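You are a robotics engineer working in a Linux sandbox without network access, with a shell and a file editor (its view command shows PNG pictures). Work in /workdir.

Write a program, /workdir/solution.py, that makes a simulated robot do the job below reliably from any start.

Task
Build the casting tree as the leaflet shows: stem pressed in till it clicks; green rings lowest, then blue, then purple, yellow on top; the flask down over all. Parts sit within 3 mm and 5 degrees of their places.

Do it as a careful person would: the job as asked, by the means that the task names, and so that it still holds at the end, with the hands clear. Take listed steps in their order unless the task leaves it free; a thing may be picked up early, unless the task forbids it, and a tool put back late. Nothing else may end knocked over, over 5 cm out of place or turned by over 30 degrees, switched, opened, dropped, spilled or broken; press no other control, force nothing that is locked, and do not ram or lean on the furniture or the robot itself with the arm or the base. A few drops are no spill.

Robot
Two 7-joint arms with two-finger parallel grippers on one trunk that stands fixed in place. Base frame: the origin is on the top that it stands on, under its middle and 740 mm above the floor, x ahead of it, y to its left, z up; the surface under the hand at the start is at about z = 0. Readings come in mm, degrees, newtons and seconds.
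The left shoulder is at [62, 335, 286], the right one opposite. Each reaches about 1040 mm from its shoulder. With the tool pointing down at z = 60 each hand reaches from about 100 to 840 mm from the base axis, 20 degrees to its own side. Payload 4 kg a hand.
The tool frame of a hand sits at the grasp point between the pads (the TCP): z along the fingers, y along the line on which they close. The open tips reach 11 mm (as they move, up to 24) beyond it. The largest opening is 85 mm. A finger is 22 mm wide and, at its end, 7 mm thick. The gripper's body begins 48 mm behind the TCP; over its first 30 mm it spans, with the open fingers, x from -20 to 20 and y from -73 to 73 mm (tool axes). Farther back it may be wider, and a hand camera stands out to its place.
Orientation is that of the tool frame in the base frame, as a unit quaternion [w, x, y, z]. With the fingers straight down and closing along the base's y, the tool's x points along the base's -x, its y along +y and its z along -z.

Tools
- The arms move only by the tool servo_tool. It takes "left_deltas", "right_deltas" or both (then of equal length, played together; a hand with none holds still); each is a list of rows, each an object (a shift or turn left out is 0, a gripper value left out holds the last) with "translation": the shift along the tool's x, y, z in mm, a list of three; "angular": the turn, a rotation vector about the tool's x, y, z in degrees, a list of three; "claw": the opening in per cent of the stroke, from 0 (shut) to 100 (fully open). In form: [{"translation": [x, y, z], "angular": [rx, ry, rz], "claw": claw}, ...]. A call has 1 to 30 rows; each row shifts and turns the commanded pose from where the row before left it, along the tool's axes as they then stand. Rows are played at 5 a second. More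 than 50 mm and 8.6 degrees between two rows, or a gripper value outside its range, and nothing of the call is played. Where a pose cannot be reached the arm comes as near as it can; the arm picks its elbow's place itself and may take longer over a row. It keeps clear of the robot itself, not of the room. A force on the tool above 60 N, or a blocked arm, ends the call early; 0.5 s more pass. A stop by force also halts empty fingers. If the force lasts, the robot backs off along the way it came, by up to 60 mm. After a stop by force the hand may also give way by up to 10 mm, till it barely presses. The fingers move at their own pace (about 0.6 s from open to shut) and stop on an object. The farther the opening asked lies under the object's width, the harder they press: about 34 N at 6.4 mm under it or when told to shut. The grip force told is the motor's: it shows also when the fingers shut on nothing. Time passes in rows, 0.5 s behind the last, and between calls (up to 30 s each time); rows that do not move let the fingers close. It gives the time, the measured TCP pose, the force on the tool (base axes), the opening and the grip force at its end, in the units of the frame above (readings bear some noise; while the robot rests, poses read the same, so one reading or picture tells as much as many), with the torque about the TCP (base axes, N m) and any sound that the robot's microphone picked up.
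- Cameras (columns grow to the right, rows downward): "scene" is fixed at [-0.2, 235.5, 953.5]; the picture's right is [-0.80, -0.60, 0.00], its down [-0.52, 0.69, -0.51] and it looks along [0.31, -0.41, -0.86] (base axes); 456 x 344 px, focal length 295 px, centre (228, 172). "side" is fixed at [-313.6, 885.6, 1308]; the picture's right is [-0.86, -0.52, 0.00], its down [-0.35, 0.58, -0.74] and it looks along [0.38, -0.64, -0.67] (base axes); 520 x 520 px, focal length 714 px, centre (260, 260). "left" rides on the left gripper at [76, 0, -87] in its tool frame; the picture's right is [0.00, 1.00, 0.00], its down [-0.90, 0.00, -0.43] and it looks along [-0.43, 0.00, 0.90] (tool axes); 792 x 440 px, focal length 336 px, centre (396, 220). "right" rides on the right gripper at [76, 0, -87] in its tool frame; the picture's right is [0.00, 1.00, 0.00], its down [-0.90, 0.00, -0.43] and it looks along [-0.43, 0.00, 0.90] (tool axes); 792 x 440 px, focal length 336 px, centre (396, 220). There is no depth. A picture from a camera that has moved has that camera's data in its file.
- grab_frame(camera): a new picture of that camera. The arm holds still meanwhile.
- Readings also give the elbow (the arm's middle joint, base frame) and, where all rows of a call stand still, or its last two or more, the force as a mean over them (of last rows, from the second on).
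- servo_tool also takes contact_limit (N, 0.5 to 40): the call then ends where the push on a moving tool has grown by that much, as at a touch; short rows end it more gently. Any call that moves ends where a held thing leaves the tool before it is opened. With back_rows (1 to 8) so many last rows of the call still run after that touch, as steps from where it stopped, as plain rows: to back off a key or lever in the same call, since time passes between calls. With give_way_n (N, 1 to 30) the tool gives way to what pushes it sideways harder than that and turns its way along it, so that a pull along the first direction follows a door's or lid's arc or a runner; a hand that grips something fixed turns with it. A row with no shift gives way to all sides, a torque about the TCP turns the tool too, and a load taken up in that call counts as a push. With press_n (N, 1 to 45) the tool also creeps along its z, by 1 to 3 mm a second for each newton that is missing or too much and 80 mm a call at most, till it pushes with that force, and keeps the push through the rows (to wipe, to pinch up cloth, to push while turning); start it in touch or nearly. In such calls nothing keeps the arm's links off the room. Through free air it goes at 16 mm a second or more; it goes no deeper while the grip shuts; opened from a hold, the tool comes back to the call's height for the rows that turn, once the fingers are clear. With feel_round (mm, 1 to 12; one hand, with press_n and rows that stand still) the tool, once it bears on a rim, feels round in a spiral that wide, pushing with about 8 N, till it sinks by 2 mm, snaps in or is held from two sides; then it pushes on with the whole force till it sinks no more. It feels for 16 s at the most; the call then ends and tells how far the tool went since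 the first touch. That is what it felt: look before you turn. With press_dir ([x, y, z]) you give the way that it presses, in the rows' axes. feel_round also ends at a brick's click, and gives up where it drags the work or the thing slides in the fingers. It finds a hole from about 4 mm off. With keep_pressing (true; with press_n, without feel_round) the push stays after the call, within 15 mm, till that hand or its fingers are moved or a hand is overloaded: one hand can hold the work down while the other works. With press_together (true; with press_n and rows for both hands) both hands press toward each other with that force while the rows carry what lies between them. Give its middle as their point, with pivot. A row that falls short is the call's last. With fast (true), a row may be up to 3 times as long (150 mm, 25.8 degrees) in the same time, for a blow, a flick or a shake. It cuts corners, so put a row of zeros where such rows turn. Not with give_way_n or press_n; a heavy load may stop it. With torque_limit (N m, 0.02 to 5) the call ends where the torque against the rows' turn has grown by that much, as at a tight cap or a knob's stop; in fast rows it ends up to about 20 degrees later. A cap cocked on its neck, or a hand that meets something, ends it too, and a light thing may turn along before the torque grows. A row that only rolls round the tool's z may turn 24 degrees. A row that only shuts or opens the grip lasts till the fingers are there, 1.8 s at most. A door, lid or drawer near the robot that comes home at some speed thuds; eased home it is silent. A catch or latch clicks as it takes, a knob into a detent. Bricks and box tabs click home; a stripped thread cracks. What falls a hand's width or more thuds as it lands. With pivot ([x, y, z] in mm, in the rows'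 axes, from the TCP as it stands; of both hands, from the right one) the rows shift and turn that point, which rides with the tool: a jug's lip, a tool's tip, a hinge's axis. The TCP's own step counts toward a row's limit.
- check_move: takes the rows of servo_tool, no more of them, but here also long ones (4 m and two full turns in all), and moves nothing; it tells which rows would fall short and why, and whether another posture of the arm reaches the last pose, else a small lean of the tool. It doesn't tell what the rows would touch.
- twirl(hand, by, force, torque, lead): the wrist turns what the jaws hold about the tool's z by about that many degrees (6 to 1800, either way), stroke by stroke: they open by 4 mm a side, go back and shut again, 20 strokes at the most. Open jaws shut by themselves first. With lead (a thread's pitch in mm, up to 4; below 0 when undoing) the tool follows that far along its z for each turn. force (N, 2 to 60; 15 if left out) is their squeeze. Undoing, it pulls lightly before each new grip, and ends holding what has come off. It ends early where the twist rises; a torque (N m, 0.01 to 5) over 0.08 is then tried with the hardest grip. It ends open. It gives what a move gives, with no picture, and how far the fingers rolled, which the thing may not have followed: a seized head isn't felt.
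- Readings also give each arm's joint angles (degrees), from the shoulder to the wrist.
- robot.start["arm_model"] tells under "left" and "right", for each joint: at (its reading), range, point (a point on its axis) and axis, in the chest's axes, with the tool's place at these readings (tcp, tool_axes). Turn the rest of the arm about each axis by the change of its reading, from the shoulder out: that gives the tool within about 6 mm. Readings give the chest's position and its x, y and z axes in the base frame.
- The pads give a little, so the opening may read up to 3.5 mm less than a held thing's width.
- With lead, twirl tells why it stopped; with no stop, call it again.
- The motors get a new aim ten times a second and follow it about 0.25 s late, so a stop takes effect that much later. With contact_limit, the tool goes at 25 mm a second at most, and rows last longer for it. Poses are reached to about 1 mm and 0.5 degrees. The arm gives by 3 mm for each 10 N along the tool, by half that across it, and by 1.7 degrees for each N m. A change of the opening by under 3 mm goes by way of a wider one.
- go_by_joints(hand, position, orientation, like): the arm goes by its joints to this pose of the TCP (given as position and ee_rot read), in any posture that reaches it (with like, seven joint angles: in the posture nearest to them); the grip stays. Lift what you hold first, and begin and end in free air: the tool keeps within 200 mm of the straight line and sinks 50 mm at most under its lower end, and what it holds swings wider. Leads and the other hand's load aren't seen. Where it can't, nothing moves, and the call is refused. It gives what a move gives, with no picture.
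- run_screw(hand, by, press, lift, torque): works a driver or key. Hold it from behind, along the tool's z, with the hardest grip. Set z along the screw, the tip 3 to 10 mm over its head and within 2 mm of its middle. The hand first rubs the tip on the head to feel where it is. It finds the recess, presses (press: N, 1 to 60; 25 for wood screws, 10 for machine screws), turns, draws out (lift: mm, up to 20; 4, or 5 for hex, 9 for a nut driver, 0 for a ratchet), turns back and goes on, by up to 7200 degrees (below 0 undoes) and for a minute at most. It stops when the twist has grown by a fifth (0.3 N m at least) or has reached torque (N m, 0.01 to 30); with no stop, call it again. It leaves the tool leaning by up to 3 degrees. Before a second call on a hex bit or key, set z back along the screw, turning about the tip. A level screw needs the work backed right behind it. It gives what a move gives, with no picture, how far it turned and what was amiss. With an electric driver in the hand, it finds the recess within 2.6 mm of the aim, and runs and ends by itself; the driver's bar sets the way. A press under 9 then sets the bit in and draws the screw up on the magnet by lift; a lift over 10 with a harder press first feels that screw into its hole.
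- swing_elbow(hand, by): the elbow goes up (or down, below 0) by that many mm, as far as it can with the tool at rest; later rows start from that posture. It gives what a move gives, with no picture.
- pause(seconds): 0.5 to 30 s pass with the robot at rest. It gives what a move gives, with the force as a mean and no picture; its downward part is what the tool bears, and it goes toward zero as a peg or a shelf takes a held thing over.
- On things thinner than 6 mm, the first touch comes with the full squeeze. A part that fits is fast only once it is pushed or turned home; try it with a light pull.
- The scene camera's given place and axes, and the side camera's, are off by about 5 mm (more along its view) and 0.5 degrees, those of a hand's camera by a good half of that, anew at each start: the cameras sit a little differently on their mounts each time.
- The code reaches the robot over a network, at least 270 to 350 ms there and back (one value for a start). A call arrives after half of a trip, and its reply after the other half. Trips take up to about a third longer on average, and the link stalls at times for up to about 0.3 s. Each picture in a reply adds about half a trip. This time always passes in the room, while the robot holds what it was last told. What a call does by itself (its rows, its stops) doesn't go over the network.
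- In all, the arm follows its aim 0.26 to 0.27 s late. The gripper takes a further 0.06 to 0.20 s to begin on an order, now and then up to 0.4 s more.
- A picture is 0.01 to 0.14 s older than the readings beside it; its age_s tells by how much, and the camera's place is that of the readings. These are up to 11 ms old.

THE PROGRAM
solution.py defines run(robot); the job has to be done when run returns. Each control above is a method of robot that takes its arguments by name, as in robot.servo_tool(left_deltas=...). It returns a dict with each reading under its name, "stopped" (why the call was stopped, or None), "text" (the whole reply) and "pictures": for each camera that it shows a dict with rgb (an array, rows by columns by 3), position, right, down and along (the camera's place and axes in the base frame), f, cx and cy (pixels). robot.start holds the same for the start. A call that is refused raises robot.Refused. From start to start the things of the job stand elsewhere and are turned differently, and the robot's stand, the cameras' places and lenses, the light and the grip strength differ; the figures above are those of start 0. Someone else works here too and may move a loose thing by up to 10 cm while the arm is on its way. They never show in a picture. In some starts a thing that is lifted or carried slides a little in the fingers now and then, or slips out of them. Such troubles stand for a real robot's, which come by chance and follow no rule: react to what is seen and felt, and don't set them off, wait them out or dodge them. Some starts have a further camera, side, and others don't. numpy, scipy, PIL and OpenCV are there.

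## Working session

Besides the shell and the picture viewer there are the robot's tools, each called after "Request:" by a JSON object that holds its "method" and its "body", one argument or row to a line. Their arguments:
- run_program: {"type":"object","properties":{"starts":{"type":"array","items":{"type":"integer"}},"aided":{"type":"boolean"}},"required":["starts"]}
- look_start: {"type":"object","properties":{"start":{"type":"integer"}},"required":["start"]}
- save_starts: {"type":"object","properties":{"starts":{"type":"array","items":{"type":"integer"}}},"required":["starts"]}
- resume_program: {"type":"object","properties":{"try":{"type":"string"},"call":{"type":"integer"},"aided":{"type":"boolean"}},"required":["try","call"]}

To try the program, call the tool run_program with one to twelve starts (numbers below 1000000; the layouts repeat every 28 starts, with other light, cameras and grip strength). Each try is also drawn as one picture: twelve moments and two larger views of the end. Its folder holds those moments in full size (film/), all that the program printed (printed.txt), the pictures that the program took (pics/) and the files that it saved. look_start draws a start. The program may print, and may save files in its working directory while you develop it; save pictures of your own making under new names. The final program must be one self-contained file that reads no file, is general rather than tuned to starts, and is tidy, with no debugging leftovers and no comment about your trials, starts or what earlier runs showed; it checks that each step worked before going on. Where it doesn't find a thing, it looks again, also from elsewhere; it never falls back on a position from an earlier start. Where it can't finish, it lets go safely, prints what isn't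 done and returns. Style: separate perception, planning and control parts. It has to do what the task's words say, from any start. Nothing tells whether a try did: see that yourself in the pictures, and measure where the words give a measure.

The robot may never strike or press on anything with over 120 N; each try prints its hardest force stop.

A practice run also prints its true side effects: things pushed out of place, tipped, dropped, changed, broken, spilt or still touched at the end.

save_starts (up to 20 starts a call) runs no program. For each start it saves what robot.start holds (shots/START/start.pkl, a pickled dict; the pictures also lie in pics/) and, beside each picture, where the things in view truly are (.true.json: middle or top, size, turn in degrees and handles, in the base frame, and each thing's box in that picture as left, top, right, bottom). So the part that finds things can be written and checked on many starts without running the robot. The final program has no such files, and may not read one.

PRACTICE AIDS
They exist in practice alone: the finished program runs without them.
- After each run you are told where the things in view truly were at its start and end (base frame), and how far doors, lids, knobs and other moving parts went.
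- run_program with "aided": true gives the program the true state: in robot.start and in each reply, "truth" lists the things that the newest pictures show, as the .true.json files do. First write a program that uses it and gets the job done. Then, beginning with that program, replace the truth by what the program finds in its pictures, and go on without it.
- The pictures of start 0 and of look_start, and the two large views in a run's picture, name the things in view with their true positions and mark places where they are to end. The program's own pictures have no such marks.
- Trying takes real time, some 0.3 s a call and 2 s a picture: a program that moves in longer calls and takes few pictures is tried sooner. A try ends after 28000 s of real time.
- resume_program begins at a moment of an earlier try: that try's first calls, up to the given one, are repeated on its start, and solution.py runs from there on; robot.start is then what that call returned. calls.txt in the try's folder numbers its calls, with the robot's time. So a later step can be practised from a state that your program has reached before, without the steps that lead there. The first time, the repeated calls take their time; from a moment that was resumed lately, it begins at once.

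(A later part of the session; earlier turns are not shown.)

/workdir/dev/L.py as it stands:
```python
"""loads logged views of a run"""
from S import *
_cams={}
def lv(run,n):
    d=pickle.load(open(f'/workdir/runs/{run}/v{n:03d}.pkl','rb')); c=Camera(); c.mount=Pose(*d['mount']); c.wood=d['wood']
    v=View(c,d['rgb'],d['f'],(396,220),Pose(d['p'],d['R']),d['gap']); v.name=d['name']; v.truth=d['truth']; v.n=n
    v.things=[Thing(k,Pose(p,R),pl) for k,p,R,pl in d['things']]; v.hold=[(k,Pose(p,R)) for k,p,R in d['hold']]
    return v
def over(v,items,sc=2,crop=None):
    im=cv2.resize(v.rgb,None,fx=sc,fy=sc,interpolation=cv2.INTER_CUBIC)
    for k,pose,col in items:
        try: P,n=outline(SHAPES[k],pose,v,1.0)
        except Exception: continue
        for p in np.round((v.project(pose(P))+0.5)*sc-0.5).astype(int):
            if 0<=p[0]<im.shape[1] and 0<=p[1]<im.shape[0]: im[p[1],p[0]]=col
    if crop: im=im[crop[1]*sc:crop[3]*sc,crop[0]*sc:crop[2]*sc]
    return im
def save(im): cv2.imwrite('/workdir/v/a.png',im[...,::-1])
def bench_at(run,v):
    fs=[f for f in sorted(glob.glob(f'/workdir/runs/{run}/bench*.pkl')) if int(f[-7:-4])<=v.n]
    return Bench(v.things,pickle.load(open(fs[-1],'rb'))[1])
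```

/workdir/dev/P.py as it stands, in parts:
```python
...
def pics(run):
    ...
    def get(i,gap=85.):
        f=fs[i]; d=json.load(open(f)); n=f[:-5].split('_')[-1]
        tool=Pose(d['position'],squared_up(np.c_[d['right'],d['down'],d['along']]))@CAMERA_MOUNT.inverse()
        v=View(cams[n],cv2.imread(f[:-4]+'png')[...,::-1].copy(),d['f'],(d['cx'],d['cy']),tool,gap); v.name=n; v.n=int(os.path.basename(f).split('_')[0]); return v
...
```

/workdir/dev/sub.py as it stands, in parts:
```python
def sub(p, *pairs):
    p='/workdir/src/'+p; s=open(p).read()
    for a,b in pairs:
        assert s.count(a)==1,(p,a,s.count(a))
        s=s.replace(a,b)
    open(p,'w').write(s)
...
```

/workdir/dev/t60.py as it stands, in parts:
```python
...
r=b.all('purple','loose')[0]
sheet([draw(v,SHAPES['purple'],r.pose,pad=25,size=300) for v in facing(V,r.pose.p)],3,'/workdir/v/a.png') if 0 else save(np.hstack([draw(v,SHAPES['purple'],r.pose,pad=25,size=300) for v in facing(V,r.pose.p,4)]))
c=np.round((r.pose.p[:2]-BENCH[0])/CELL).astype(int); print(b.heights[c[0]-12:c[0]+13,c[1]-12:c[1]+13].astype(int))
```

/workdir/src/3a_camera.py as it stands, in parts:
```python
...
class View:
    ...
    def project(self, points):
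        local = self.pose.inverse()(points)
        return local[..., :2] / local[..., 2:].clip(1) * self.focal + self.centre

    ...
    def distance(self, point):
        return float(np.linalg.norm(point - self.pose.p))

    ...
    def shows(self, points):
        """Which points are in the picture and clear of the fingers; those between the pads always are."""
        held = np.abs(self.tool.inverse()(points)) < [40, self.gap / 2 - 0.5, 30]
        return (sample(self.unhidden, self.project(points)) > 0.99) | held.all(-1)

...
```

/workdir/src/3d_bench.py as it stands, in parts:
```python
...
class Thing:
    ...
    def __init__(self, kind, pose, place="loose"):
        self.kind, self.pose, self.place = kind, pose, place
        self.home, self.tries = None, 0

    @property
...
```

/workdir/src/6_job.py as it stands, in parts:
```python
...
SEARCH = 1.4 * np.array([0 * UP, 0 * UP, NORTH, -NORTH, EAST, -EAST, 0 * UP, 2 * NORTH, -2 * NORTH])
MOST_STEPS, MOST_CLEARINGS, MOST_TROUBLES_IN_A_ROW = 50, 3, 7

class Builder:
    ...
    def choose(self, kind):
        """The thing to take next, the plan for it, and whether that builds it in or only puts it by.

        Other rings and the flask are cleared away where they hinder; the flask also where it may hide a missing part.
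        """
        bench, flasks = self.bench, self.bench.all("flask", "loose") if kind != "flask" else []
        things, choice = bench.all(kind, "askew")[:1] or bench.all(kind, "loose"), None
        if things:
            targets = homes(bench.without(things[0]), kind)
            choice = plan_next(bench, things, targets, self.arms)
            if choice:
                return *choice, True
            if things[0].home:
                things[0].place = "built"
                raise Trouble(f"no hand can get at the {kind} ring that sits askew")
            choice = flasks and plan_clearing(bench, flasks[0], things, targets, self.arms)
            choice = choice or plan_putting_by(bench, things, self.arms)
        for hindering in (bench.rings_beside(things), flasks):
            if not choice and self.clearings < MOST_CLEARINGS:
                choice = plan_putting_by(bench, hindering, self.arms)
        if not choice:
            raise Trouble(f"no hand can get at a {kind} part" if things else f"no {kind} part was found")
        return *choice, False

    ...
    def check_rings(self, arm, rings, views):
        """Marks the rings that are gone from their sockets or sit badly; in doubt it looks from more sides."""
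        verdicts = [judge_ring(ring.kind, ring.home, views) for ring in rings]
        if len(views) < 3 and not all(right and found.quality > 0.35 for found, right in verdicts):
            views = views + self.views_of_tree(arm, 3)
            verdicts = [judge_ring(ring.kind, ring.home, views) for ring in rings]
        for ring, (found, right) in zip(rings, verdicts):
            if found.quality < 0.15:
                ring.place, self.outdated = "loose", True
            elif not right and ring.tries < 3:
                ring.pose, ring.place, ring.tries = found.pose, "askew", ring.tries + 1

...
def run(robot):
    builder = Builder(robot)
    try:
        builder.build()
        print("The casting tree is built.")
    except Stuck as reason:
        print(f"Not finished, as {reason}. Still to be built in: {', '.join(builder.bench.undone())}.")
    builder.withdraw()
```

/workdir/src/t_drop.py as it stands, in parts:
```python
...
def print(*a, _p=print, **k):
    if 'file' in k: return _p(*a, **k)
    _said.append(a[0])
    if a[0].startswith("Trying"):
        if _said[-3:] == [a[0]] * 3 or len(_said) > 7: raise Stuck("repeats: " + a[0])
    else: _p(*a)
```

```bash
cd /workdir; export OMP_NUM_THREADS=1 OPENBLAS_NUM_THREADS=1; cat dev/sub.py; python3 - <<'E'
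import sys; sys.path.insert(0,'dev')
from sub import sub
sub('/workdir/src/3d_bench.py',
 ("        self.home, self.tries = None, 0\n","        self.home, self.tries, self.doubtful = None, 0, False\n"))
sub('/workdir/src/6_job.py',
 ("MOST_STEPS, MOST_CLEARINGS, MOST_TROUBLES_IN_A_ROW = 50, 3, 7","MOST_STEPS, MOST_CLEARINGS, MOST_RESEATINGS, MOST_TROUBLES_IN_A_ROW = 50, 3, 3, 7"),
 ('                things[0].place = "built"\n','                things[0].place, things[0].tries = "built", MOST_RESEATINGS\n'),
 ("""            if found.quality < 0.15:
                ring.place, self.outdated = "loose", True
            elif not right and ring.tries < 3:""","""            ring.doubtful = not right
            if found.quality < 0.15:
                ring.place, self.outdated = "loose", True
            elif not right and ring.tries < MOST_RESEATINGS:"""),
 ("""        print("The casting tree is built.")
""","""        print("The casting tree is built.",
              *[f"A {thing.kind} ring may sit askew." for thing in builder.bench.things if thing.doubtful])
"""))
E
./mk.sh final; awk 'length>120' solution.py | wc -l; diff v/final_b.py solution.py; cat dev/dry.py | head -40
```

```text
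def sub(p, *pairs):
    p='/workdir/src/'+p; s=open(p).read()
    for a,b in pairs:
        assert s.count(a)==1,(p,a,s.count(a))
        s=s.replace(a,b)
    open(p,'w').write(s)
def between(p,a,b,new):
    p='/workdir/src/'+p; s=open(p).read(); i=s.index(a); j=s.index(b,i) if b else len(s)
    open(p,'w').write(s[:i]+new+s[j:])
2000 solution.py
0
338c338
<     """One picture, with the pose of the tool that took it."""
---
>     """One picture, with the pose of the tool that took it. To save memory, it keeps only its latest tint."""
343c343
<         self.maps = {}
---
>         self.tinted = None, None
363c363
<     @cached_property
---
>     @property
367c367
<     @cached_property
---
>     @property
390,391c390,391
<         if kind not in self.maps:
<             light = cv2.GaussianBlur(self.image, (0, 0), 0.6) * (WOOD / self.camera.wood) + 4
---
>         if self.tinted[0] != kind:
>             light = cv2.GaussianBlur(self.image, (0, 0), 0.6) * np.float32(WOOD / self.camera.wood) + 4
394,395c394,395
<             self.maps[kind] = with_shaded_lines(tint, light.mean(2)) if kind in ("green", "purple") else tint
<         return self.maps[kind]
---
>             self.tinted = kind, with_shaded_lines(tint, light.mean(2)) if kind in ("green", "purple") else tint
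>         return self.tinted[1]
429,430c429,430
<     steps = np.arange(-reach - 2, reach + 2.01, 0.5)
<     profile = sample(view.image if tint is None else tint, pixels[:, None] + normals[:, None] * steps[:, None])
---
>     image, steps = view.image, np.arange(-reach - 2, reach + 2.01, 0.5)
>     profile = sample(image if tint is None else tint, pixels[:, None] + normals[:, None] * steps[:, None])
439c439
<         colours = sample(view.image, pixels[:, None] + normals[:, None] * across[..., None])
---
>         colours = sample(image, pixels[:, None] + normals[:, None] * across[..., None])
518d517
<         view.maps.clear()
567c566,567
<                 squares = ((pixels ** 2).sum(2)[..., None] - 2 * pixels @ spots.T).min(1) + (spots ** 2).sum(1)
---
>                 squares = np.concatenate([((part ** 2).sum(2)[..., None] - 2 * part @ spots.T).min(1)
>                                           for part in np.array_split(pixels, len(p) // 50)]) + (spots ** 2).sum(1)
"""dry run: perfect kinematic robot, perception mocked"""
import S
from S import *
from t9 import bench_of
class Fake:
    class Refused(Exception): pass
    def __init__(s,st):
        s.start=st; s.r=dict(st); s.ch={n:Chain(st['arm_model'][n],st['chest position']) for n in('left','right')}; s.p={}; s.t=0; s.short=0
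        for n in s.ch:
            w,x,y,z=st[n+'_ee_rot']; s.p[n]=Pose(st[n+'_position'],Rotation.from_quat([x,y,z,w]).as_matrix())
    def out(s,stop=None,heard=None):
        for n,p in s.p.items():
            x,y,z,w=Rotation.from_matrix(p.R).as_quat(); s.r[n+'_position']=p.p; s.r[n+'_ee_rot']=[w,x,y,z]
        s.t+=0.9; s.r.update(stopped=stop,heard=heard,time=s.t); return dict(s.r)
    def swing_elbow(s,hand,by): s.swung=getattr(s,'swung',0)+1; return s.out()
    def check_move(s,**k):
        (key,rows),=k.items(); assert 1<=len(rows)<=30; return dict(text="ok")
    def pause(s,seconds): s.t+=seconds; return s.out()
    def servo_tool(s,contact_limit=None,**k):
        (key,rows),=k.items(); n=key[:-7]; arm=[a for a in s.b.arms if a.name==n][0]; assert 1<=len(rows)<=30
        stop=heard=None
        for r in rows:
            d,a=np.linalg.norm(r['translation']),np.linalg.norm(r['angular']); assert d<=50 and a<=8.6,(d,a)
            s.t+=max(.2,d/25 if contact_limit else 0)
            s.p[n]=s.p[n].nudged(np.r_[r['translation'],r['angular']])
            if 'claw' in r:
                g=r['claw']*.85
                if g==0: g=WIDTHS[min((t for t in s.b.bench.things if t.kind!='base'),key=lambda t:np.linalg.norm(t.skin-s.p[n]([0,0,17]),axis=1).min()).kind]
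                s.r[n+'_finger_gap']=g
            if d>6 or a>1:
                q,sl=s.ch[n].solve([s.p[n]],np.array(s.r[n+'_joint angles']),10); s.r[n+'_joint angles']=q[0]; s.short+=sl[0]<0
            if contact_limit and arm.load:
                at=s.p[n]@arm.hold
                if any(np.linalg.norm(at.p-h.p)<3 and (at.p-h.p)@h.axis<0 for h,_ in homes(s.b.bench,arm.load.kind)+homes(s.b.bench,'yellow')): stop,heard='as was asked','snap'; break
                if at(SHAPES[arm.load.kind].skin)[:,2].min()<0: stop='as was asked'; break
        return s.out(stop,heard)
def dry(s,bench=None,hook=None):
    b,st=bench or bench_of(s); rb=Fake(st); B=Builder(rb); rb.b=B; t0=time.time(); out=[]
    S.Arm.look=lambda a:a.settle(); S.calibrate=lambda v:None
    def stock(self,views):Traceback (most recent call last):
  File "<stdin>", line 3, in <module>
  File "/workdir/dev/sub.py", line 2, in sub
    p='/workdir/src/'+p; s=open(p).read()
                           ~~~~^^^
FileNotFoundError: [Errno 2] No such file or directory: '/workdir/src//workdir/src/3d_bench.py'
```

```bash
cd /workdir; export OMP_NUM_THREADS=1 OPENBLAS_NUM_THREADS=1; python3 - <<'E'
import sys; sys.path.insert(0,'dev')
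from sub import sub
sub('3d_bench.py',
 ("        self.home, self.tries = None, 0\n","        self.home, self.tries, self.doubtful = None, 0, False\n"))
sub('6_job.py',
 ("MOST_STEPS, MOST_CLEARINGS, MOST_TROUBLES_IN_A_ROW = 50, 3, 7","MOST_STEPS, MOST_CLEARINGS, MOST_RESEATINGS, MOST_TROUBLES_IN_A_ROW = 50, 3, 3, 7"),
 ('                things[0].place = "built"\n','                things[0].place, things[0].tries = "built", MOST_RESEATINGS\n'),
 ("""            if found.quality < 0.15:
                ring.place, self.outdated = "loose", True
            elif not right and ring.tries < 3:""","""            ring.doubtful = not right
            if found.quality < 0.15:
                ring.place, self.outdated = "loose", True
            elif not right and ring.tries < MOST_RESEATINGS:"""),
 ("""        print("The casting tree is built.")
""","""        print("The casting tree is built.",
              *[f"A {thing.kind} ring may sit askew." for thing in builder.bench.things if thing.doubtful])
"""))
E
./mk.sh final; awk 'length>120' solution.py | wc -l; cd dev; timeout 500 python3 dry.py 7 2>&1 | tail -5; cd ..; cp solution.py v/final_c.py; rm -rf v/src_e; cp -r src v/src_e
```

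```text
2002 solution.py
0
7 sl1 gl5 gl5 gr6 gr4 br5 br5 bl5 bl4 pr5 pl6 pl6 pl6 yr6 fr2 short 8 sim 1215 cpu 23
```

Request:
{"method": "run_program", "body": {
  "starts": [450,463,467,468,469,471,448,449,451,452,453,454]
}}

```text
start 450: the program ran to its end; ended at 1487 s after 835 calls; force stops 0; side effects: none; picture: runs/028_start450/film.png
truly, at the start (base frame, mm): signet ring pattern middle [152.0, 87.0, 26.0], turned -54.0 degrees; signet ring pattern middle [172.0, 50.0, 26.0], turned -66.0 degrees; signet ring pattern middle [193.0, 14.0, 26.0], turned -58.0 degrees; signet ring pattern middle [214.0, -23.0, 26.0], turned -70.0 degrees; plain band pattern middle [192.0, 109.0, 25.0], turned -54.0 degrees; plain band pattern middle [213.0, 73.0, 25.0], turned -66.0 degrees; plain band pattern middle [233.0, 36.0, 25.0], turned -58.0 degrees; plain band pattern middle [254.0, -1.0, 25.0], turned -70.0 degrees; claw ring pattern middle [319.0, -293.0, 26.0], turned -57.0 degrees; claw ring pattern middle [338.0, -330.0, 26.0], turned -69.0 degrees; claw ring pattern middle [357.0, -368.0, 26.0], turned -61.0 degrees; claw ring pattern middle [375.0, -406.0, 26.0], turned -73.0 degrees; crest ring pattern middle [453.0, -189.0, 4.0], turned 1.0 degrees; casting flask middle [329.0, -510.0, 76.0], turned 92.0 degrees; wax stem middle [443.0, -113.0, 58.0], turned -138.0 degrees; casting tree leaflet middle [604.0, -123.0, 133.0], turned -90.0 degrees
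truly, at the end (base frame, mm): signet ring pattern middle [366.0, -168.0, 86.0], turned 43.0 degrees; signet ring pattern middle [331.0, -133.0, 86.0], turned -134.0 degrees; signet ring pattern middle [367.0, -133.0, 86.0], turned -46.0 degrees; signet ring pattern middle [332.0, -167.0, 86.0], turned -45.0 degrees; plain band pattern middle [372.0, -150.0, 113.0], turned 90.0 degrees; plain band pattern middle [349.0, -127.0, 112.0], turned 179.0 degrees; plain band pattern middle [349.0, -173.0, 112.0], turned 2.0 degrees; plain band pattern middle [326.0, -150.0, 113.0], turned -90.0 degrees; claw ring pattern middle [331.0, -133.0, 140.0], turned -134.0 degrees; claw ring pattern middle [366.0, -133.0, 140.0], turned 135.0 degrees; claw ring pattern middle [332.0, -167.0, 140.0], turned -45.0 degrees; claw ring pattern middle [366.0, -167.0, 140.0], turned 46.0 degrees; crest ring pattern middle [350.0, -149.0, 165.0], turned 2.0 degrees; casting flask middle [349.0, -149.0, 110.0], turned -149.0 degrees; wax stem middle [349.0, -150.0, 96.0], turned -179.0 degrees; green case middle [359.0, -655.0, 13.0], turned -87.0 degrees
The casting tree is built.

start 463: the program ran to its end; ended at 1560 s after 910 calls; force stops 0; side effects: none; picture: runs/028_start463/film.png
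truly, at the start (base frame, mm): signet ring pattern middle [181.0, 301.0, 26.0], turned -90.0 degrees; signet ring pattern middle [176.0, 260.0, 26.0], turned -102.0 degrees; signet ring pattern middle [170.0, 218.0, 26.0], turned -94.0 degrees; signet ring pattern middle [165.0, 176.0, 26.0], turned -106.0 degrees; plain band pattern middle [226.0, 296.0, 25.0], turned -90.0 degrees; plain band pattern middle [221.0, 254.0, 25.0], turned -102.0 degrees; plain band pattern middle [216.0, 212.0, 25.0], turned -94.0 degrees; plain band pattern middle [211.0, 171.0, 25.0], turned -106.0 degrees; claw ring pattern middle [167.0, -52.0, 26.0], turned -66.0 degrees; claw ring pattern middle [179.0, -93.0, 26.0], turned -78.0 degrees; claw ring pattern middle [191.0, -133.0, 26.0], turned -70.0 degrees; claw ring pattern middle [203.0, -173.0, 26.0], turned -82.0 degrees; crest ring pattern middle [224.0, -244.0, 4.0], turned 26.0 degrees; casting flask middle [429.0, -235.0, 76.0], turned -161.0 degrees; wax stem middle [348.0, -62.0, 58.0], turned 110.0 degrees; stem rest middle [419.0, 200.0, 9.0], turned -90.0 degrees
truly, at the end (base frame, mm): signet ring pattern middle [366.0, 68.0, 86.0], turned 137.0 degrees; signet ring pattern middle [332.0, 67.0, 86.0], turned -135.0 degrees; signet ring pattern middle [332.0, 32.0, 86.0], turned -43.0 degrees; signet ring pattern middle [366.0, 32.0, 86.0], turned 43.0 degrees; plain band pattern middle [349.0, 73.0, 113.0], turned -178.0 degrees; plain band pattern middle [349.0, 27.0, 113.0], turned 0.0 degrees; plain band pattern middle [372.0, 50.0, 112.0], turned 90.0 degrees; plain band pattern middle [326.0, 50.0, 112.0], turned -89.0 degrees; claw ring pattern middle [332.0, 33.0, 140.0], turned -44.0 degrees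; claw ring pattern middle [366.0, 67.0, 140.0], turned -44.0 degrees; claw ring pattern middle [332.0, 68.0, 140.0], turned -136.0 degrees; claw ring pattern middle [366.0, 33.0, 140.0], turned 44.0 degrees; crest ring pattern middle [350.0, 50.0, 165.0], turned 179.0 degrees; casting flask middle [349.0, 50.0, 110.0], turned 93.0 degrees; wax stem middle [349.0, 50.0, 96.0], turned 90.0 degrees; window frame middle [389.0, 495.0, 6.0], turned -90.0 degrees
The casting tree is built.

start 467: the program ran to its end; ended at 1504 s after 855 calls; force stops 0; side effects: none; picture: runs/028_start467/film.png
truly, at the start (base frame, mm): signet ring pattern middle [162.0, 176.0, 26.0], turned -93.0 degrees; signet ring pattern middle [155.0, 134.0, 26.0], turned -105.0 degrees; signet ring pattern middle [148.0, 93.0, 26.0], turned -97.0 degrees; signet ring pattern middle [141.0, 52.0, 26.0], turned -109.0 degrees; plain band pattern middle [208.0, 168.0, 25.0], turned -93.0 degrees; plain band pattern middle [200.0, 127.0, 25.0], turned -105.0 degrees; plain band pattern middle [193.0, 85.0, 25.0], turned -97.0 degrees; plain band pattern middle [186.0, 44.0, 25.0], turned -109.0 degrees; claw ring pattern middle [307.0, -96.0, 26.0], turned -92.0 degrees; claw ring pattern middle [301.0, -138.0, 26.0], turned -104.0 degrees; claw ring pattern middle [294.0, -179.0, 26.0], turned -96.0 degrees; claw ring pattern middle [288.0, -221.0, 26.0], turned -108.0 degrees; crest ring pattern middle [442.0, -156.0, 4.0], turned 149.0 degrees; casting flask middle [491.0, -314.0, 76.0], turned 98.0 degrees; wax stem middle [454.0, -37.0, 58.0], turned 143.0 degrees; stem rest middle [419.0, 150.0, 9.0], turned -90.0 degrees
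truly, at the end (base frame, mm): signet ring pattern middle [366.0, -18.0, 86.0], turned 44.0 degrees; signet ring pattern middle [332.0, 17.0, 86.0], turned -135.0 degrees; signet ring pattern middle [365.0, 18.0, 86.0], turned 138.0 degrees; signet ring pattern middle [333.0, -18.0, 86.0], turned -42.0 degrees; plain band pattern middle [349.0, -23.0, 113.0], turned -3.0 degrees; plain band pattern middle [372.0, 0.0, 112.0], turned 90.0 degrees; plain band pattern middle [349.0, 24.0, 113.0], turned 1.0 degrees; plain band pattern middle [326.0, 0.0, 112.0], turned -89.0 degrees; claw ring pattern middle [366.0, 18.0, 140.0], turned -44.0 degrees; claw ring pattern middle [332.0, -17.0, 140.0], turned -44.0 degrees; claw ring pattern middle [366.0, -17.0, 140.0], turned 45.0 degrees; claw ring pattern middle [332.0, 17.0, 140.0], turned -135.0 degrees; crest ring pattern middle [349.0, 0.0, 165.0], turned 0.0 degrees; casting flask middle [348.0, 0.0, 110.0], turned -69.0 degrees; wax stem middle [349.0, 0.0, 96.0], turned 91.0 degrees; mailer left back ear middle [307.0, -590.0, 2.0], turned to 0.0 degrees (shut 90.0, open 0.0)
truly, parts that move: mailer left back ear turns from 90 (shut) to 0 (open) degrees: 0 at the start, 0 to 0 on the way, 0 at the end
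The casting tree is built.

start 468: the program ran to its end; ended at 1430 s after 793 calls; force stops 0; side effects: none; picture: runs/028_start468/film.png
truly, at the start (base frame, mm): signet ring pattern middle [107.0, 162.0, 26.0], turned -67.0 degrees; signet ring pattern middle [118.0, 121.0, 26.0], turned -79.0 degrees; signet ring pattern middle [130.0, 81.0, 26.0], turned -71.0 degrees; signet ring pattern middle [142.0, 41.0, 26.0], turned -83.0 degrees; plain band pattern middle [151.0, 174.0, 25.0], turned -67.0 degrees; plain band pattern middle [163.0, 134.0, 25.0], turned -79.0 degrees; plain band pattern middle [174.0, 94.0, 25.0], turned -71.0 degrees; plain band pattern middle [186.0, 53.0, 25.0], turned -83.0 degrees; claw ring pattern middle [166.0, -75.0, 26.0], turned -93.0 degrees; claw ring pattern middle [158.0, -116.0, 26.0], turned -105.0 degrees; claw ring pattern middle [150.0, -157.0, 26.0], turned -97.0 degrees; claw ring pattern middle [143.0, -199.0, 26.0], turned -109.0 degrees; crest ring pattern middle [416.0, -172.0, 4.0], turned -76.0 degrees; casting flask middle [514.0, -357.0, 76.0], turned 58.0 degrees; wax stem middle [454.0, -7.0, 58.0], turned 160.0 degrees; casting tree leaflet middle [628.0, -35.0, 133.0], turned -91.0 degrees
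truly, at the end (base frame, mm): signet ring pattern middle [366.0, -67.0, 86.0], turned 45.0 degrees; signet ring pattern middle [332.0, -68.0, 86.0], turned -43.0 degrees; signet ring pattern middle [332.0, -33.0, 86.0], turned -135.0 degrees; signet ring pattern middle [366.0, -32.0, 86.0], turned 137.0 degrees; plain band pattern middle [349.0, -73.0, 113.0], turned 0.0 degrees; plain band pattern middle [349.0, -26.0, 113.0], turned 1.0 degrees; plain band pattern middle [373.0, -50.0, 112.0], turned 89.0 degrees; plain band pattern middle [326.0, -50.0, 112.0], turned -91.0 degrees; claw ring pattern middle [366.0, -67.0, 140.0], turned 44.0 degrees; claw ring pattern middle [366.0, -32.0, 140.0], turned 136.0 degrees; claw ring pattern middle [332.0, -32.0, 140.0], turned -136.0 degrees; claw ring pattern middle [332.0, -67.0, 140.0], turned -45.0 degrees; crest ring pattern middle [349.0, -50.0, 165.0], turned -2.0 degrees; casting flask middle [349.0, -51.0, 110.0], turned -90.0 degrees; wax stem middle [349.0, -50.0, 96.0], turned -90.0 degrees; green case middle [359.0, -555.0, 13.0], turned -87.0 degrees
The casting tree is built.

start 469: the program ran to its end; ended at 1445 s after 833 calls; force stops 0; side effects: none; picture: runs/028_start469/film.png
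truly, at the start (base frame, mm): signet ring pattern middle [218.0, 178.0, 26.0], turned -118.0 degrees; signet ring pattern middle [194.0, 144.0, 26.0], turned -130.0 degrees; signet ring pattern middle [170.0, 110.0, 26.0], turned -122.0 degrees; signet ring pattern middle [145.0, 75.0, 26.0], turned -134.0 degrees; plain band pattern middle [256.0, 152.0, 25.0], turned -118.0 degrees; plain band pattern middle [232.0, 117.0, 25.0], turned -130.0 degrees; plain band pattern middle [207.0, 83.0, 25.0], turned -122.0 degrees; plain band pattern middle [183.0, 49.0, 25.0], turned -134.0 degrees; claw ring pattern middle [366.0, -118.0, 26.0], turned -71.0 degrees; claw ring pattern middle [375.0, -160.0, 26.0], turned -83.0 degrees; claw ring pattern middle [383.0, -201.0, 26.0], turned -75.0 degrees; claw ring pattern middle [392.0, -242.0, 26.0], turned -87.0 degrees; crest ring pattern middle [203.0, -104.0, 4.0], turned -99.0 degrees; casting flask middle [558.0, -336.0, 76.0], turned 118.0 degrees; wax stem middle [245.0, -26.0, 58.0], turned -67.0 degrees; stem rest middle [419.0, 150.0, 9.0], turned -90.0 degrees
truly, at the end (base frame, mm): signet ring pattern middle [331.0, -17.0, 86.0], turned -46.0 degrees; signet ring pattern middle [367.0, -16.0, 86.0], turned 48.0 degrees; signet ring pattern middle [366.0, 18.0, 86.0], turned 136.0 degrees; signet ring pattern middle [331.0, 17.0, 86.0], turned -132.0 degrees; plain band pattern middle [349.0, 24.0, 112.0], turned -178.0 degrees; plain band pattern middle [372.0, 0.0, 113.0], turned -89.0 degrees; plain band pattern middle [326.0, 0.0, 113.0], turned 92.0 degrees; plain band pattern middle [349.0, -23.0, 112.0], turned 0.0 degrees; claw ring pattern middle [332.0, -17.0, 140.0], turned -45.0 degrees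; claw ring pattern middle [366.0, 17.0, 140.0], turned -45.0 degrees; claw ring pattern middle [367.0, -17.0, 140.0], turned 47.0 degrees; claw ring pattern middle [331.0, 17.0, 140.0], turned -133.0 degrees; crest ring pattern middle [349.0, -1.0, 165.0], turned 3.0 degrees; casting flask middle [348.0, 0.0, 110.0], turned -165.0 degrees; wax stem middle [349.0, 0.0, 96.0], turned 1.0 degrees; mailer left back ear middle [307.0, -590.0, 2.0], turned to 0.0 degrees (shut 90.0, open 0.0)
truly, parts that move: mailer left back ear turns from 90 (shut) to 0 (open) degrees: 0 at the start, 0 to 0 on the way, 0 at the end
The casting tree is built.

start 471: the program ran to its end; ended at 1588 s after 893 calls; force stops 0; side effects: none; picture: runs/028_start471/film.png
truly, at the start (base frame, mm): signet ring pattern middle [159.0, 291.0, 26.0], turned -90.0 degrees; signet ring pattern middle [154.0, 249.0, 26.0], turned -102.0 degrees; signet ring pattern middle [149.0, 208.0, 26.0], turned -94.0 degrees; signet ring pattern middle [144.0, 166.0, 26.0], turned -106.0 degrees; plain band pattern middle [204.0, 286.0, 25.0], turned -90.0 degrees; plain band pattern middle [199.0, 244.0, 25.0], turned -102.0 degrees; plain band pattern middle [194.0, 202.0, 25.0], turned -94.0 degrees; claw ring pattern middle [274.0, -175.0, 26.0], turned -74.0 degrees; claw ring pattern middle [280.0, -217.0, 26.0], turned -86.0 degrees; claw ring pattern middle [286.0, -258.0, 26.0], turned -78.0 degrees; claw ring pattern middle [293.0, -300.0, 26.0], turned -90.0 degrees; crest ring pattern middle [161.0, -47.0, 4.0], turned -162.0 degrees; casting flask middle [496.0, -352.0, 76.0], turned 162.0 degrees; wax stem middle [292.0, 123.0, 58.0], turned 25.0 degrees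; casting tree leaflet middle [538.0, -47.0, 133.0], turned -85.0 degrees; stem rest middle [369.0, 150.0, 9.0], turned -90.0 degrees
truly, at the end (base frame, mm): signet ring pattern middle [282.0, 18.0, 86.0], turned -136.0 degrees; signet ring pattern middle [316.0, 18.0, 86.0], turned 137.0 degrees; signet ring pattern middle [316.0, -18.0, 86.0], turned 43.0 degrees; signet ring pattern middle [282.0, -18.0, 86.0], turned -44.0 degrees; plain band pattern middle [299.0, -23.0, 113.0], turned 0.0 degrees; plain band pattern middle [322.0, 0.0, 112.0], turned 89.0 degrees; plain band pattern middle [299.0, 23.0, 113.0], turned -178.0 degrees; plain band pattern middle [275.0, 0.0, 112.0], turned -90.0 degrees; claw ring pattern middle [282.0, -17.0, 140.0], turned -45.0 degrees; claw ring pattern middle [282.0, 18.0, 140.0], turned -136.0 degrees; claw ring pattern middle [316.0, 17.0, 140.0], turned 135.0 degrees; claw ring pattern middle [316.0, -17.0, 140.0], turned 44.0 degrees; crest ring pattern middle [300.0, 0.0, 165.0], turned 180.0 degrees; casting flask middle [299.0, -1.0, 110.0], turned 40.0 degrees; wax stem middle [299.0, 0.0, 96.0], turned 90.0 degrees; mailer left lid wing middle [330.0, -600.0, 2.0], turned to 0.0 degrees (shut 90.0, open 0.0)
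truly, parts that move: mailer left lid wing turns from 90 (shut) to 0 (open) degrees: 0 at the start, 0 to 0 on the way, 0 at the end
The casting tree is built.

start 448: the program ran to its end; ended at 1506 s after 875 calls; force stops 0; side effects: none; picture: runs/028_start448/film.png
truly, at the start (base frame, mm): signet ring pattern middle [184.0, 71.0, 26.0], turned -97.0 degrees; signet ring pattern middle [174.0, 30.0, 26.0], turned -109.0 degrees; signet ring pattern middle [164.0, -11.0, 26.0], turned -101.0 degrees; signet ring pattern middle [154.0, -52.0, 26.0], turned -113.0 degrees; plain band pattern middle [229.0, 60.0, 25.0], turned -97.0 degrees; plain band pattern middle [219.0, 19.0, 25.0], turned -109.0 degrees; plain band pattern middle [209.0, -22.0, 25.0], turned -101.0 degrees; plain band pattern middle [199.0, -63.0, 25.0], turned -113.0 degrees; claw ring pattern middle [285.0, -270.0, 26.0], turned -80.0 degrees; claw ring pattern middle [287.0, -312.0, 26.0], turned -92.0 degrees; claw ring pattern middle [290.0, -354.0, 26.0], turned -84.0 degrees; claw ring pattern middle [292.0, -396.0, 26.0], turned -96.0 degrees; crest ring pattern middle [161.0, -209.0, 4.0], turned -85.0 degrees; casting flask middle [492.0, -448.0, 76.0], turned 159.0 degrees; wax stem middle [412.0, -265.0, 58.0], turned -146.0 degrees; casting tree leaflet middle [593.0, -40.0, 133.0], turned -98.0 degrees
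truly, at the end (base frame, mm): signet ring pattern middle [366.0, -132.0, 86.0], turned 136.0 degrees; signet ring pattern middle [332.0, -133.0, 86.0], turned -135.0 degrees; signet ring pattern middle [366.0, -168.0, 86.0], turned 44.0 degrees; signet ring pattern middle [332.0, -168.0, 86.0], turned -44.0 degrees; plain band pattern middle [349.0, -173.0, 113.0], turned -1.0 degrees; plain band pattern middle [349.0, -127.0, 113.0], turned 179.0 degrees; plain band pattern middle [372.0, -150.0, 112.0], turned 90.0 degrees; plain band pattern middle [326.0, -150.0, 112.0], turned -89.0 degrees; claw ring pattern middle [366.0, -133.0, 140.0], turned 135.0 degrees; claw ring pattern middle [332.0, -132.0, 140.0], turned -136.0 degrees; claw ring pattern middle [332.0, -167.0, 140.0], turned -45.0 degrees; claw ring pattern middle [366.0, -168.0, 140.0], turned 43.0 degrees; crest ring pattern middle [349.0, -150.0, 165.0], turned -2.0 degrees; casting flask middle [349.0, -149.0, 110.0], turned 113.0 degrees; wax stem middle [349.0, -150.0, 96.0], turned -91.0 degrees; green case middle [359.0, -655.0, 13.0], turned -87.0 degrees
Trying again: the flask part is not where it was
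The casting tree is built.

start 449: the program ran to its end; ended at 1963 s after 1073 calls; force stops 0; side effects: none; picture: runs/028_start449/film.png
truly, at the start (base frame, mm): signet ring pattern middle [184.0, 117.0, 26.0], turned -91.0 degrees; signet ring pattern middle [179.0, 75.0, 26.0], turned -103.0 degrees; signet ring pattern middle [173.0, 34.0, 26.0], turned -95.0 degrees; signet ring pattern middle [168.0, -8.0, 26.0], turned -107.0 degrees; plain band pattern middle [230.0, 111.0, 25.0], turned -91.0 degrees; plain band pattern middle [224.0, 69.0, 25.0], turned -103.0 degrees; plain band pattern middle [219.0, 28.0, 25.0], turned -95.0 degrees; plain band pattern middle [213.0, -14.0, 25.0], turned -107.0 degrees; claw ring pattern middle [315.0, -219.0, 26.0], turned -106.0 degrees; claw ring pattern middle [298.0, -258.0, 26.0], turned -118.0 degrees; claw ring pattern middle [282.0, -296.0, 26.0], turned -110.0 degrees; claw ring pattern middle [265.0, -335.0, 26.0], turned -122.0 degrees; crest ring pattern middle [371.0, -160.0, 4.0], turned 95.0 degrees; casting flask middle [486.0, -365.0, 76.0], turned 53.0 degrees; wax stem middle [169.0, -160.0, 58.0], turned -176.0 degrees; casting tree leaflet middle [623.0, -50.0, 133.0], turned -90.0 degrees
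truly, at the end (base frame, mm): signet ring pattern middle [332.0, -67.0, 86.0], turned -46.0 degrees; signet ring pattern middle [367.0, -67.0, 86.0], turned -133.0 degrees; signet ring pattern middle [331.0, -33.0, 86.0], turned -133.0 degrees; signet ring pattern middle [367.0, -33.0, 86.0], turned 133.0 degrees; plain band pattern middle [326.0, -50.0, 113.0], turned -91.0 degrees; plain band pattern middle [349.0, -73.0, 112.0], turned -179.0 degrees; plain band pattern middle [349.0, -26.0, 112.0], turned -180.0 degrees; plain band pattern middle [372.0, -50.0, 113.0], turned -90.0 degrees; claw ring pattern middle [332.0, -33.0, 140.0], turned -134.0 degrees; claw ring pattern middle [366.0, -33.0, 140.0], turned -46.0 degrees; claw ring pattern middle [366.0, -67.0, 140.0], turned 46.0 degrees; claw ring pattern middle [331.0, -67.0, 140.0], turned -46.0 degrees; crest ring pattern middle [349.0, -48.0, 165.0], turned 179.0 degrees; casting flask middle [348.0, -51.0, 110.0], turned 38.0 degrees; wax stem middle [349.0, -50.0, 96.0], turned 180.0 degrees; green case middle [359.0, -555.0, 13.0], turned -87.0 degrees
Trying again: the flask part is not where it was
The casting tree is built.

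start 451: the program ran to its end; ended at 1408 s after 759 calls; force stops 0; side effects: none; picture: runs/028_start451/film.png
truly, at the start (base frame, mm): signet ring pattern middle [231.0, 238.0, 26.0], turned -108.0 degrees; signet ring pattern middle [213.0, 200.0, 26.0], turned -120.0 degrees; signet ring pattern middle [195.0, 162.0, 26.0], turned -112.0 degrees; signet ring pattern middle [177.0, 124.0, 26.0], turned -124.0 degrees; plain band pattern middle [254.0, 180.0, 25.0], turned -120.0 degrees; plain band pattern middle [218.0, 104.0, 25.0], turned -124.0 degrees; claw ring pattern middle [208.0, -121.0, 26.0], turned -96.0 degrees; claw ring pattern middle [198.0, -162.0, 26.0], turned -108.0 degrees; claw ring pattern middle [189.0, -203.0, 26.0], turned -100.0 degrees; crest ring pattern middle [597.0, -273.0, 4.0], turned -22.0 degrees; casting flask middle [415.0, -383.0, 76.0], turned 22.0 degrees; wax stem middle [313.0, 28.0, 58.0], turned -44.0 degrees; casting tree leaflet middle [603.0, -11.0, 133.0], turned -92.0 degrees; stem rest middle [419.0, 100.0, 9.0], turned -90.0 degrees; drilled block middle [225.0, 171.0, 8.0], turned -115.0 degrees; drilled block middle [216.0, -187.0, 8.0], turned -103.0 degrees
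truly, at the end (base frame, mm): signet ring pattern middle [332.0, -68.0, 86.0], turned -43.0 degrees; signet ring pattern middle [366.0, -67.0, 86.0], turned 45.0 degrees; signet ring pattern middle [332.0, -33.0, 86.0], turned -135.0 degrees; signet ring pattern middle [366.0, -32.0, 86.0], turned 137.0 degrees; plain band pattern middle [349.0, -26.0, 113.0], turned -180.0 degrees; plain band pattern middle [326.0, -50.0, 112.0], turned -90.0 degrees; plain band pattern middle [373.0, -50.0, 112.0], turned 90.0 degrees; plain band pattern middle [349.0, -73.0, 113.0], turned 0.0 degrees; claw ring pattern middle [332.0, -32.0, 140.0], turned -136.0 degrees; claw ring pattern middle [332.0, -67.0, 140.0], turned 136.0 degrees; claw ring pattern middle [366.0, -32.0, 140.0], turned -44.0 degrees; crest ring pattern middle [349.0, -49.0, 165.0], turned -180.0 degrees; casting flask middle [348.0, -50.0, 110.0], turned -158.0 degrees; wax stem middle [349.0, -50.0, 96.0], turned 90.0 degrees; green case middle [359.0, -555.0, 13.0], turned -87.0 degrees; blue case middle [279.0, -550.0, 13.0], turned -94.0 degrees
truly, parts that move: mailer left back ear turns from 90 (shut) to 0 (open) degrees: 0 at the start, 0 to 0 on the way, 0 at the end
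The casting tree is built.

start 452: the program ran to its end; ended at 1596 s after 892 calls; force stops 0; side effects: none; picture: runs/028_start452/film.png
truly, at the start (base frame, mm): signet ring pattern middle [268.0, 155.0, 26.0], turned -88.0 degrees; signet ring pattern middle [268.0, 113.0, 26.0], turned -100.0 degrees; plain band pattern middle [315.0, 238.0, 25.0], turned -84.0 degrees; plain band pattern middle [315.0, 196.0, 25.0], turned -96.0 degrees; plain band pattern middle [314.0, 154.0, 25.0], turned -88.0 degrees; plain band pattern middle [314.0, 112.0, 25.0], turned -100.0 degrees; claw ring pattern middle [258.0, -217.0, 26.0], turned -114.0 degrees; claw ring pattern middle [236.0, -253.0, 26.0], turned -126.0 degrees; claw ring pattern middle [215.0, -289.0, 26.0], turned -118.0 degrees; claw ring pattern middle [193.0, -325.0, 26.0], turned -130.0 degrees; crest ring pattern middle [221.0, -102.0, 4.0], turned 70.0 degrees; casting flask middle [429.0, -237.0, 76.0], turned 17.0 degrees; wax stem middle [453.0, -105.0, 58.0], turned -156.0 degrees; thumb nut middle [484.0, 415.0, 8.0], turned 90.0 degrees; window frame middle [389.0, 395.0, 6.0], turned -90.0 degrees; casting tree leaflet middle [626.0, -56.0, 133.0], turned -87.0 degrees
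truly, at the end (base frame, mm): signet ring pattern middle [366.0, -32.0, 86.0], turned 135.0 degrees; signet ring pattern middle [331.0, -33.0, 86.0], turned -133.0 degrees; signet ring pattern middle [332.0, -67.0, 86.0], turned -45.0 degrees; signet ring pattern middle [367.0, -66.0, 86.0], turned -133.0 degrees; plain band pattern middle [349.0, -26.0, 112.0], turned -179.0 degrees; plain band pattern middle [326.0, -50.0, 113.0], turned -88.0 degrees; plain band pattern middle [372.0, -49.0, 113.0], turned 92.0 degrees; plain band pattern middle [349.0, -73.0, 112.0], turned 1.0 degrees; claw ring pattern middle [366.0, -33.0, 140.0], turned -45.0 degrees; claw ring pattern middle [331.0, -33.0, 140.0], turned -134.0 degrees; claw ring pattern middle [367.0, -67.0, 140.0], turned 46.0 degrees; claw ring pattern middle [332.0, -67.0, 140.0], turned -45.0 degrees; crest ring pattern middle [349.0, -50.0, 165.0], turned -1.0 degrees; casting flask middle [349.0, -51.0, 110.0], turned -89.0 degrees; wax stem middle [349.0, -50.0, 96.0], turned -179.0 degrees; green case middle [359.0, -555.0, 13.0], turned -87.0 degrees
truly, parts that move: mailer left back ear turns from 90 (shut) to 0 (open) degrees: 0 at the start, 0 to 0 on the way, 0 at the end; mailer left lid wing turns from 90 (shut) to 0 (open) degrees: 0 at the start, 0 to 0 on the way, 0 at the end; mailer left side turns from 90 (shut) to 0 (open) degrees: 0 at the start, 0 to 0 on the way, 0 at the end
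The casting tree is built.

start 453: the program ran to its end; ended at 1477 s after 841 calls; force stops 0; side effects: none; picture: runs/028_start453/film.png
truly, at the start (base frame, mm): signet ring pattern middle [241.0, 195.0, 26.0], turned -84.0 degrees; signet ring pattern middle [241.0, 153.0, 26.0], turned -96.0 degrees; signet ring pattern middle [240.0, 111.0, 26.0], turned -88.0 degrees; signet ring pattern middle [240.0, 69.0, 26.0], turned -100.0 degrees; plain band pattern middle [287.0, 195.0, 25.0], turned -84.0 degrees; plain band pattern middle [287.0, 153.0, 25.0], turned -96.0 degrees; plain band pattern middle [286.0, 111.0, 25.0], turned -88.0 degrees; plain band pattern middle [286.0, 69.0, 25.0], turned -100.0 degrees; claw ring pattern middle [339.0, -153.0, 26.0], turned -74.0 degrees; claw ring pattern middle [346.0, -194.0, 26.0], turned -86.0 degrees; claw ring pattern middle [352.0, -236.0, 26.0], turned -78.0 degrees; claw ring pattern middle [359.0, -277.0, 26.0], turned -90.0 degrees; crest ring pattern middle [269.0, -141.0, 4.0], turned -97.0 degrees; casting flask middle [513.0, -360.0, 76.0], turned 105.0 degrees; wax stem middle [417.0, 22.0, 58.0], turned 155.0 degrees; drilled block middle [372.0, -212.0, 8.0], turned -81.0 degrees
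truly, at the end (base frame, mm): signet ring pattern middle [331.0, -33.0, 86.0], turned -134.0 degrees; signet ring pattern middle [367.0, -67.0, 86.0], turned 46.0 degrees; signet ring pattern middle [333.0, -68.0, 86.0], turned -41.0 degrees; signet ring pattern middle [365.0, -32.0, 86.0], turned 139.0 degrees; plain band pattern middle [372.0, -49.0, 112.0], turned 92.0 degrees; plain band pattern middle [326.0, -50.0, 112.0], turned -90.0 degrees; plain band pattern middle [349.0, -27.0, 113.0], turned -179.0 degrees; plain band pattern middle [349.0, -73.0, 113.0], turned 0.0 degrees; claw ring pattern middle [366.0, -32.0, 140.0], turned -43.0 degrees; claw ring pattern middle [333.0, -68.0, 140.0], turned -43.0 degrees; claw ring pattern middle [366.0, -67.0, 140.0], turned 46.0 degrees; claw ring pattern middle [332.0, -33.0, 140.0], turned -134.0 degrees; crest ring pattern middle [349.0, -50.0, 165.0], turned 2.0 degrees; casting flask middle [348.0, -50.0, 110.0], turned -135.0 degrees; wax stem middle [349.0, -50.0, 96.0], turned -88.0 degrees; green case middle [359.0, -555.0, 13.0], turned -87.0 degrees
The casting tree is built.

start 454: the program ran to its end; ended at 1742 s after 947 calls; force stops 0; side effects: none; picture: runs/028_start454/film.png
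truly, at the start (base frame, mm): signet ring pattern middle [187.0, 189.0, 26.0], turned -64.0 degrees; signet ring pattern middle [200.0, 149.0, 26.0], turned -76.0 degrees; signet ring pattern middle [214.0, 110.0, 26.0], turned -68.0 degrees; signet ring pattern middle [227.0, 70.0, 26.0], turned -80.0 degrees; plain band pattern middle [230.0, 204.0, 25.0], turned -64.0 degrees; plain band pattern middle [244.0, 164.0, 25.0], turned -76.0 degrees; plain band pattern middle [257.0, 125.0, 25.0], turned -68.0 degrees; plain band pattern middle [271.0, 85.0, 25.0], turned -80.0 degrees; claw ring pattern middle [289.0, -213.0, 26.0], turned -104.0 degrees; claw ring pattern middle [274.0, -253.0, 26.0], turned -116.0 degrees; claw ring pattern middle [259.0, -292.0, 26.0], turned -108.0 degrees; claw ring pattern middle [244.0, -331.0, 26.0], turned -120.0 degrees; crest ring pattern middle [359.0, 36.0, 7.0], turned -28.0 degrees; casting flask middle [433.0, -306.0, 76.0], turned -95.0 degrees; wax stem middle [507.0, 179.0, 58.0], turned 84.0 degrees; stem rest middle [419.0, 100.0, 9.0], turned -90.0 degrees
truly, at the end (base frame, mm): signet ring pattern middle [332.0, -32.0, 86.0], turned -137.0 degrees; signet ring pattern middle [332.0, -68.0, 86.0], turned -43.0 degrees; signet ring pattern middle [366.0, -68.0, 86.0], turned -136.0 degrees; signet ring pattern middle [366.0, -32.0, 86.0], turned 137.0 degrees; plain band pattern middle [372.0, -50.0, 112.0], turned 91.0 degrees; plain band pattern middle [349.0, -27.0, 113.0], turned 1.0 degrees; plain band pattern middle [326.0, -50.0, 112.0], turned -91.0 degrees; plain band pattern middle [349.0, -73.0, 113.0], turned 0.0 degrees; claw ring pattern middle [332.0, -32.0, 140.0], turned -136.0 degrees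; claw ring pattern middle [332.0, -67.0, 140.0], turned 135.0 degrees; claw ring pattern middle [366.0, -33.0, 140.0], turned -45.0 degrees; claw ring pattern middle [366.0, -68.0, 140.0], turned 44.0 degrees; crest ring pattern middle [348.0, -49.0, 165.0], turned 1.0 degrees; casting flask middle [349.0, -49.0, 110.0], turned 85.0 degrees; wax stem middle [349.0, -50.0, 96.0], turned -90.0 degrees; green case middle [359.0, -555.0, 13.0], turned -87.0 degrees
The casting tree is built.
```

```bash
cd /workdir; ls runs/028_start451 runs/028_start451/film; ls runs/028_start451/pics | tail -12; cat dev/P.py; cat dev/t88.py
```

```text
runs/028_start451:
calls.txt
film
film.png
pics
printed.txt
solution.py

runs/028_start451/film:
00_0s.png
01_38s.png
02_94s.png
03_158s.png
04_225s.png
05_317s.png
06_495s.png
07_690s.png
08_853s.png
09_1002s.png
10_1233s.png
11_1408s.png
759_right.json
759_right.png
773_right.json
773_right.png
781_right.json
781_right.png
792_right.json
792_right.png
803_right.json
803_right.png
815_right.json
815_right.png
"""loads the pictures of a run without logger"""
from L import *
import json
def pics(run):
    fs=sorted((f for f in glob.glob(f'/workdir/runs/{run}/pics/*.json') if not os.path.basename(f).startswith('000_')),key=lambda f:int(os.path.basename(f).split('_')[0]))
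    cams={n:Camera() for n in('left','right')}
    def get(i,gap=85.):
        f=fs[i]; d=json.load(open(f)); n=f[:-5].split('_')[-1]
        tool=Pose(d['position'],squared_up(np.c_[d['right'],d['down'],d['along']]))@CAMERA_MOUNT.inverse()
        v=View(cams[n],cv2.imread(f[:-4]+'png')[...,::-1].copy(),d['f'],(d['cx'],d['cy']),tool,gap); v.name=n; v.n=int(os.path.basename(f).split('_')[0]); return v
    first=[get(i) for i in range(12)]
    for n in cams: calibrate([v for v in first if v.name==n])
    return get,len(fs)
from P import *
run='027_start428'; get,n=pics(run)
calls={int(l.split()[0]):float(l.split()[1]) for l in open(f'/workdir/runs/{run}/calls.txt')}
tree=spun(0,[349.2,-49.8,146.6])
H=[tree@m@Pose(UP*(PEG_TIP-SOCKET_DEPTH)) for m in socket_mouths('blue')]; h=max(H,key=lambda p:p.p[0]); print(n,h.p)
for i in range(36,n):
    v=get(i,31.)
    if v.tool.p[2]>300: continue
    if not v.shows(h.p) or v.distance(h.p)>230: print(i,v.name[0],v.tool.p.round(),'-',end=' | '); continue
    f,ok=judge_ring('blue',h,[v]); o=min((seated(h).offset_to(f.pose@spun(y)) for y in(0,180)),key=lambda o:abs(o[5]))
    print('\n',i,v.name[0],v.tool.p.round(),'ax',v.tool.axis.round(1),'q%.2f'%f.quality,o.round(1) if f.quality>.25 else '',end=' | ')
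```

View /workdir/runs/028_start451/film.png

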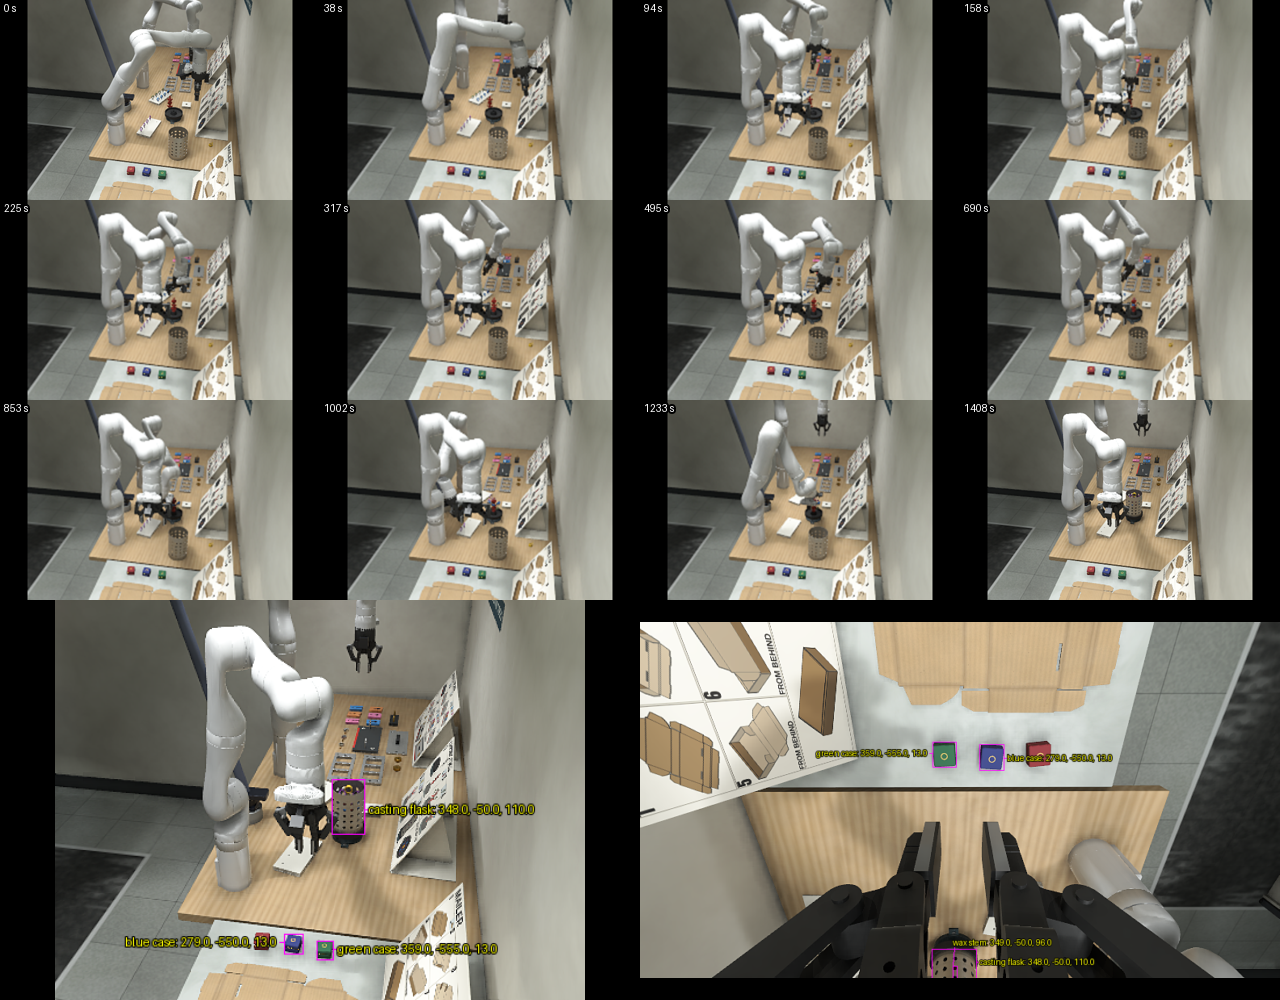

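```bash
cd /workdir/dev; export OMP_NUM_THREADS=1 OPENBLAS_NUM_THREADS=1; cat > t89.py <<'E'
from P import *
import sys
run=sys.argv[1]; get,n=pics(run); c=np.array([float(x) for x in sys.argv[2:4]]+[125.])
tiles=[]
for i in range(n-12,n):
    v=get(i,85.)
    if v.shows(c) and v.distance(c)<260:
        u=v.project(c).round().astype(int); r=int(v.focal*75/v.distance(c))
        im=cv2.getRectSubPix(np.uint8(v.image),(2*r,2*r),(float(u[0]),float(u[1])))
        im=cv2.resize(im,(400,400),interpolation=cv2.INTER_CUBIC); cv2.putText(im,str(v.n),(5,20),0,.6,(255,255,255),2); tiles.append(im)
tiles=tiles[-9:]; tiles+= [tiles[0]*0]*(-len(tiles)%3)
cv2.imwrite('/workdir/v/a.png',np.vstack([np.hstack(tiles[k:k+3]) for k in range(0,len(tiles),3)])[...,::-1])
E
python3 t89.py 028_start451 349 -50
```

```text
(no output)
```

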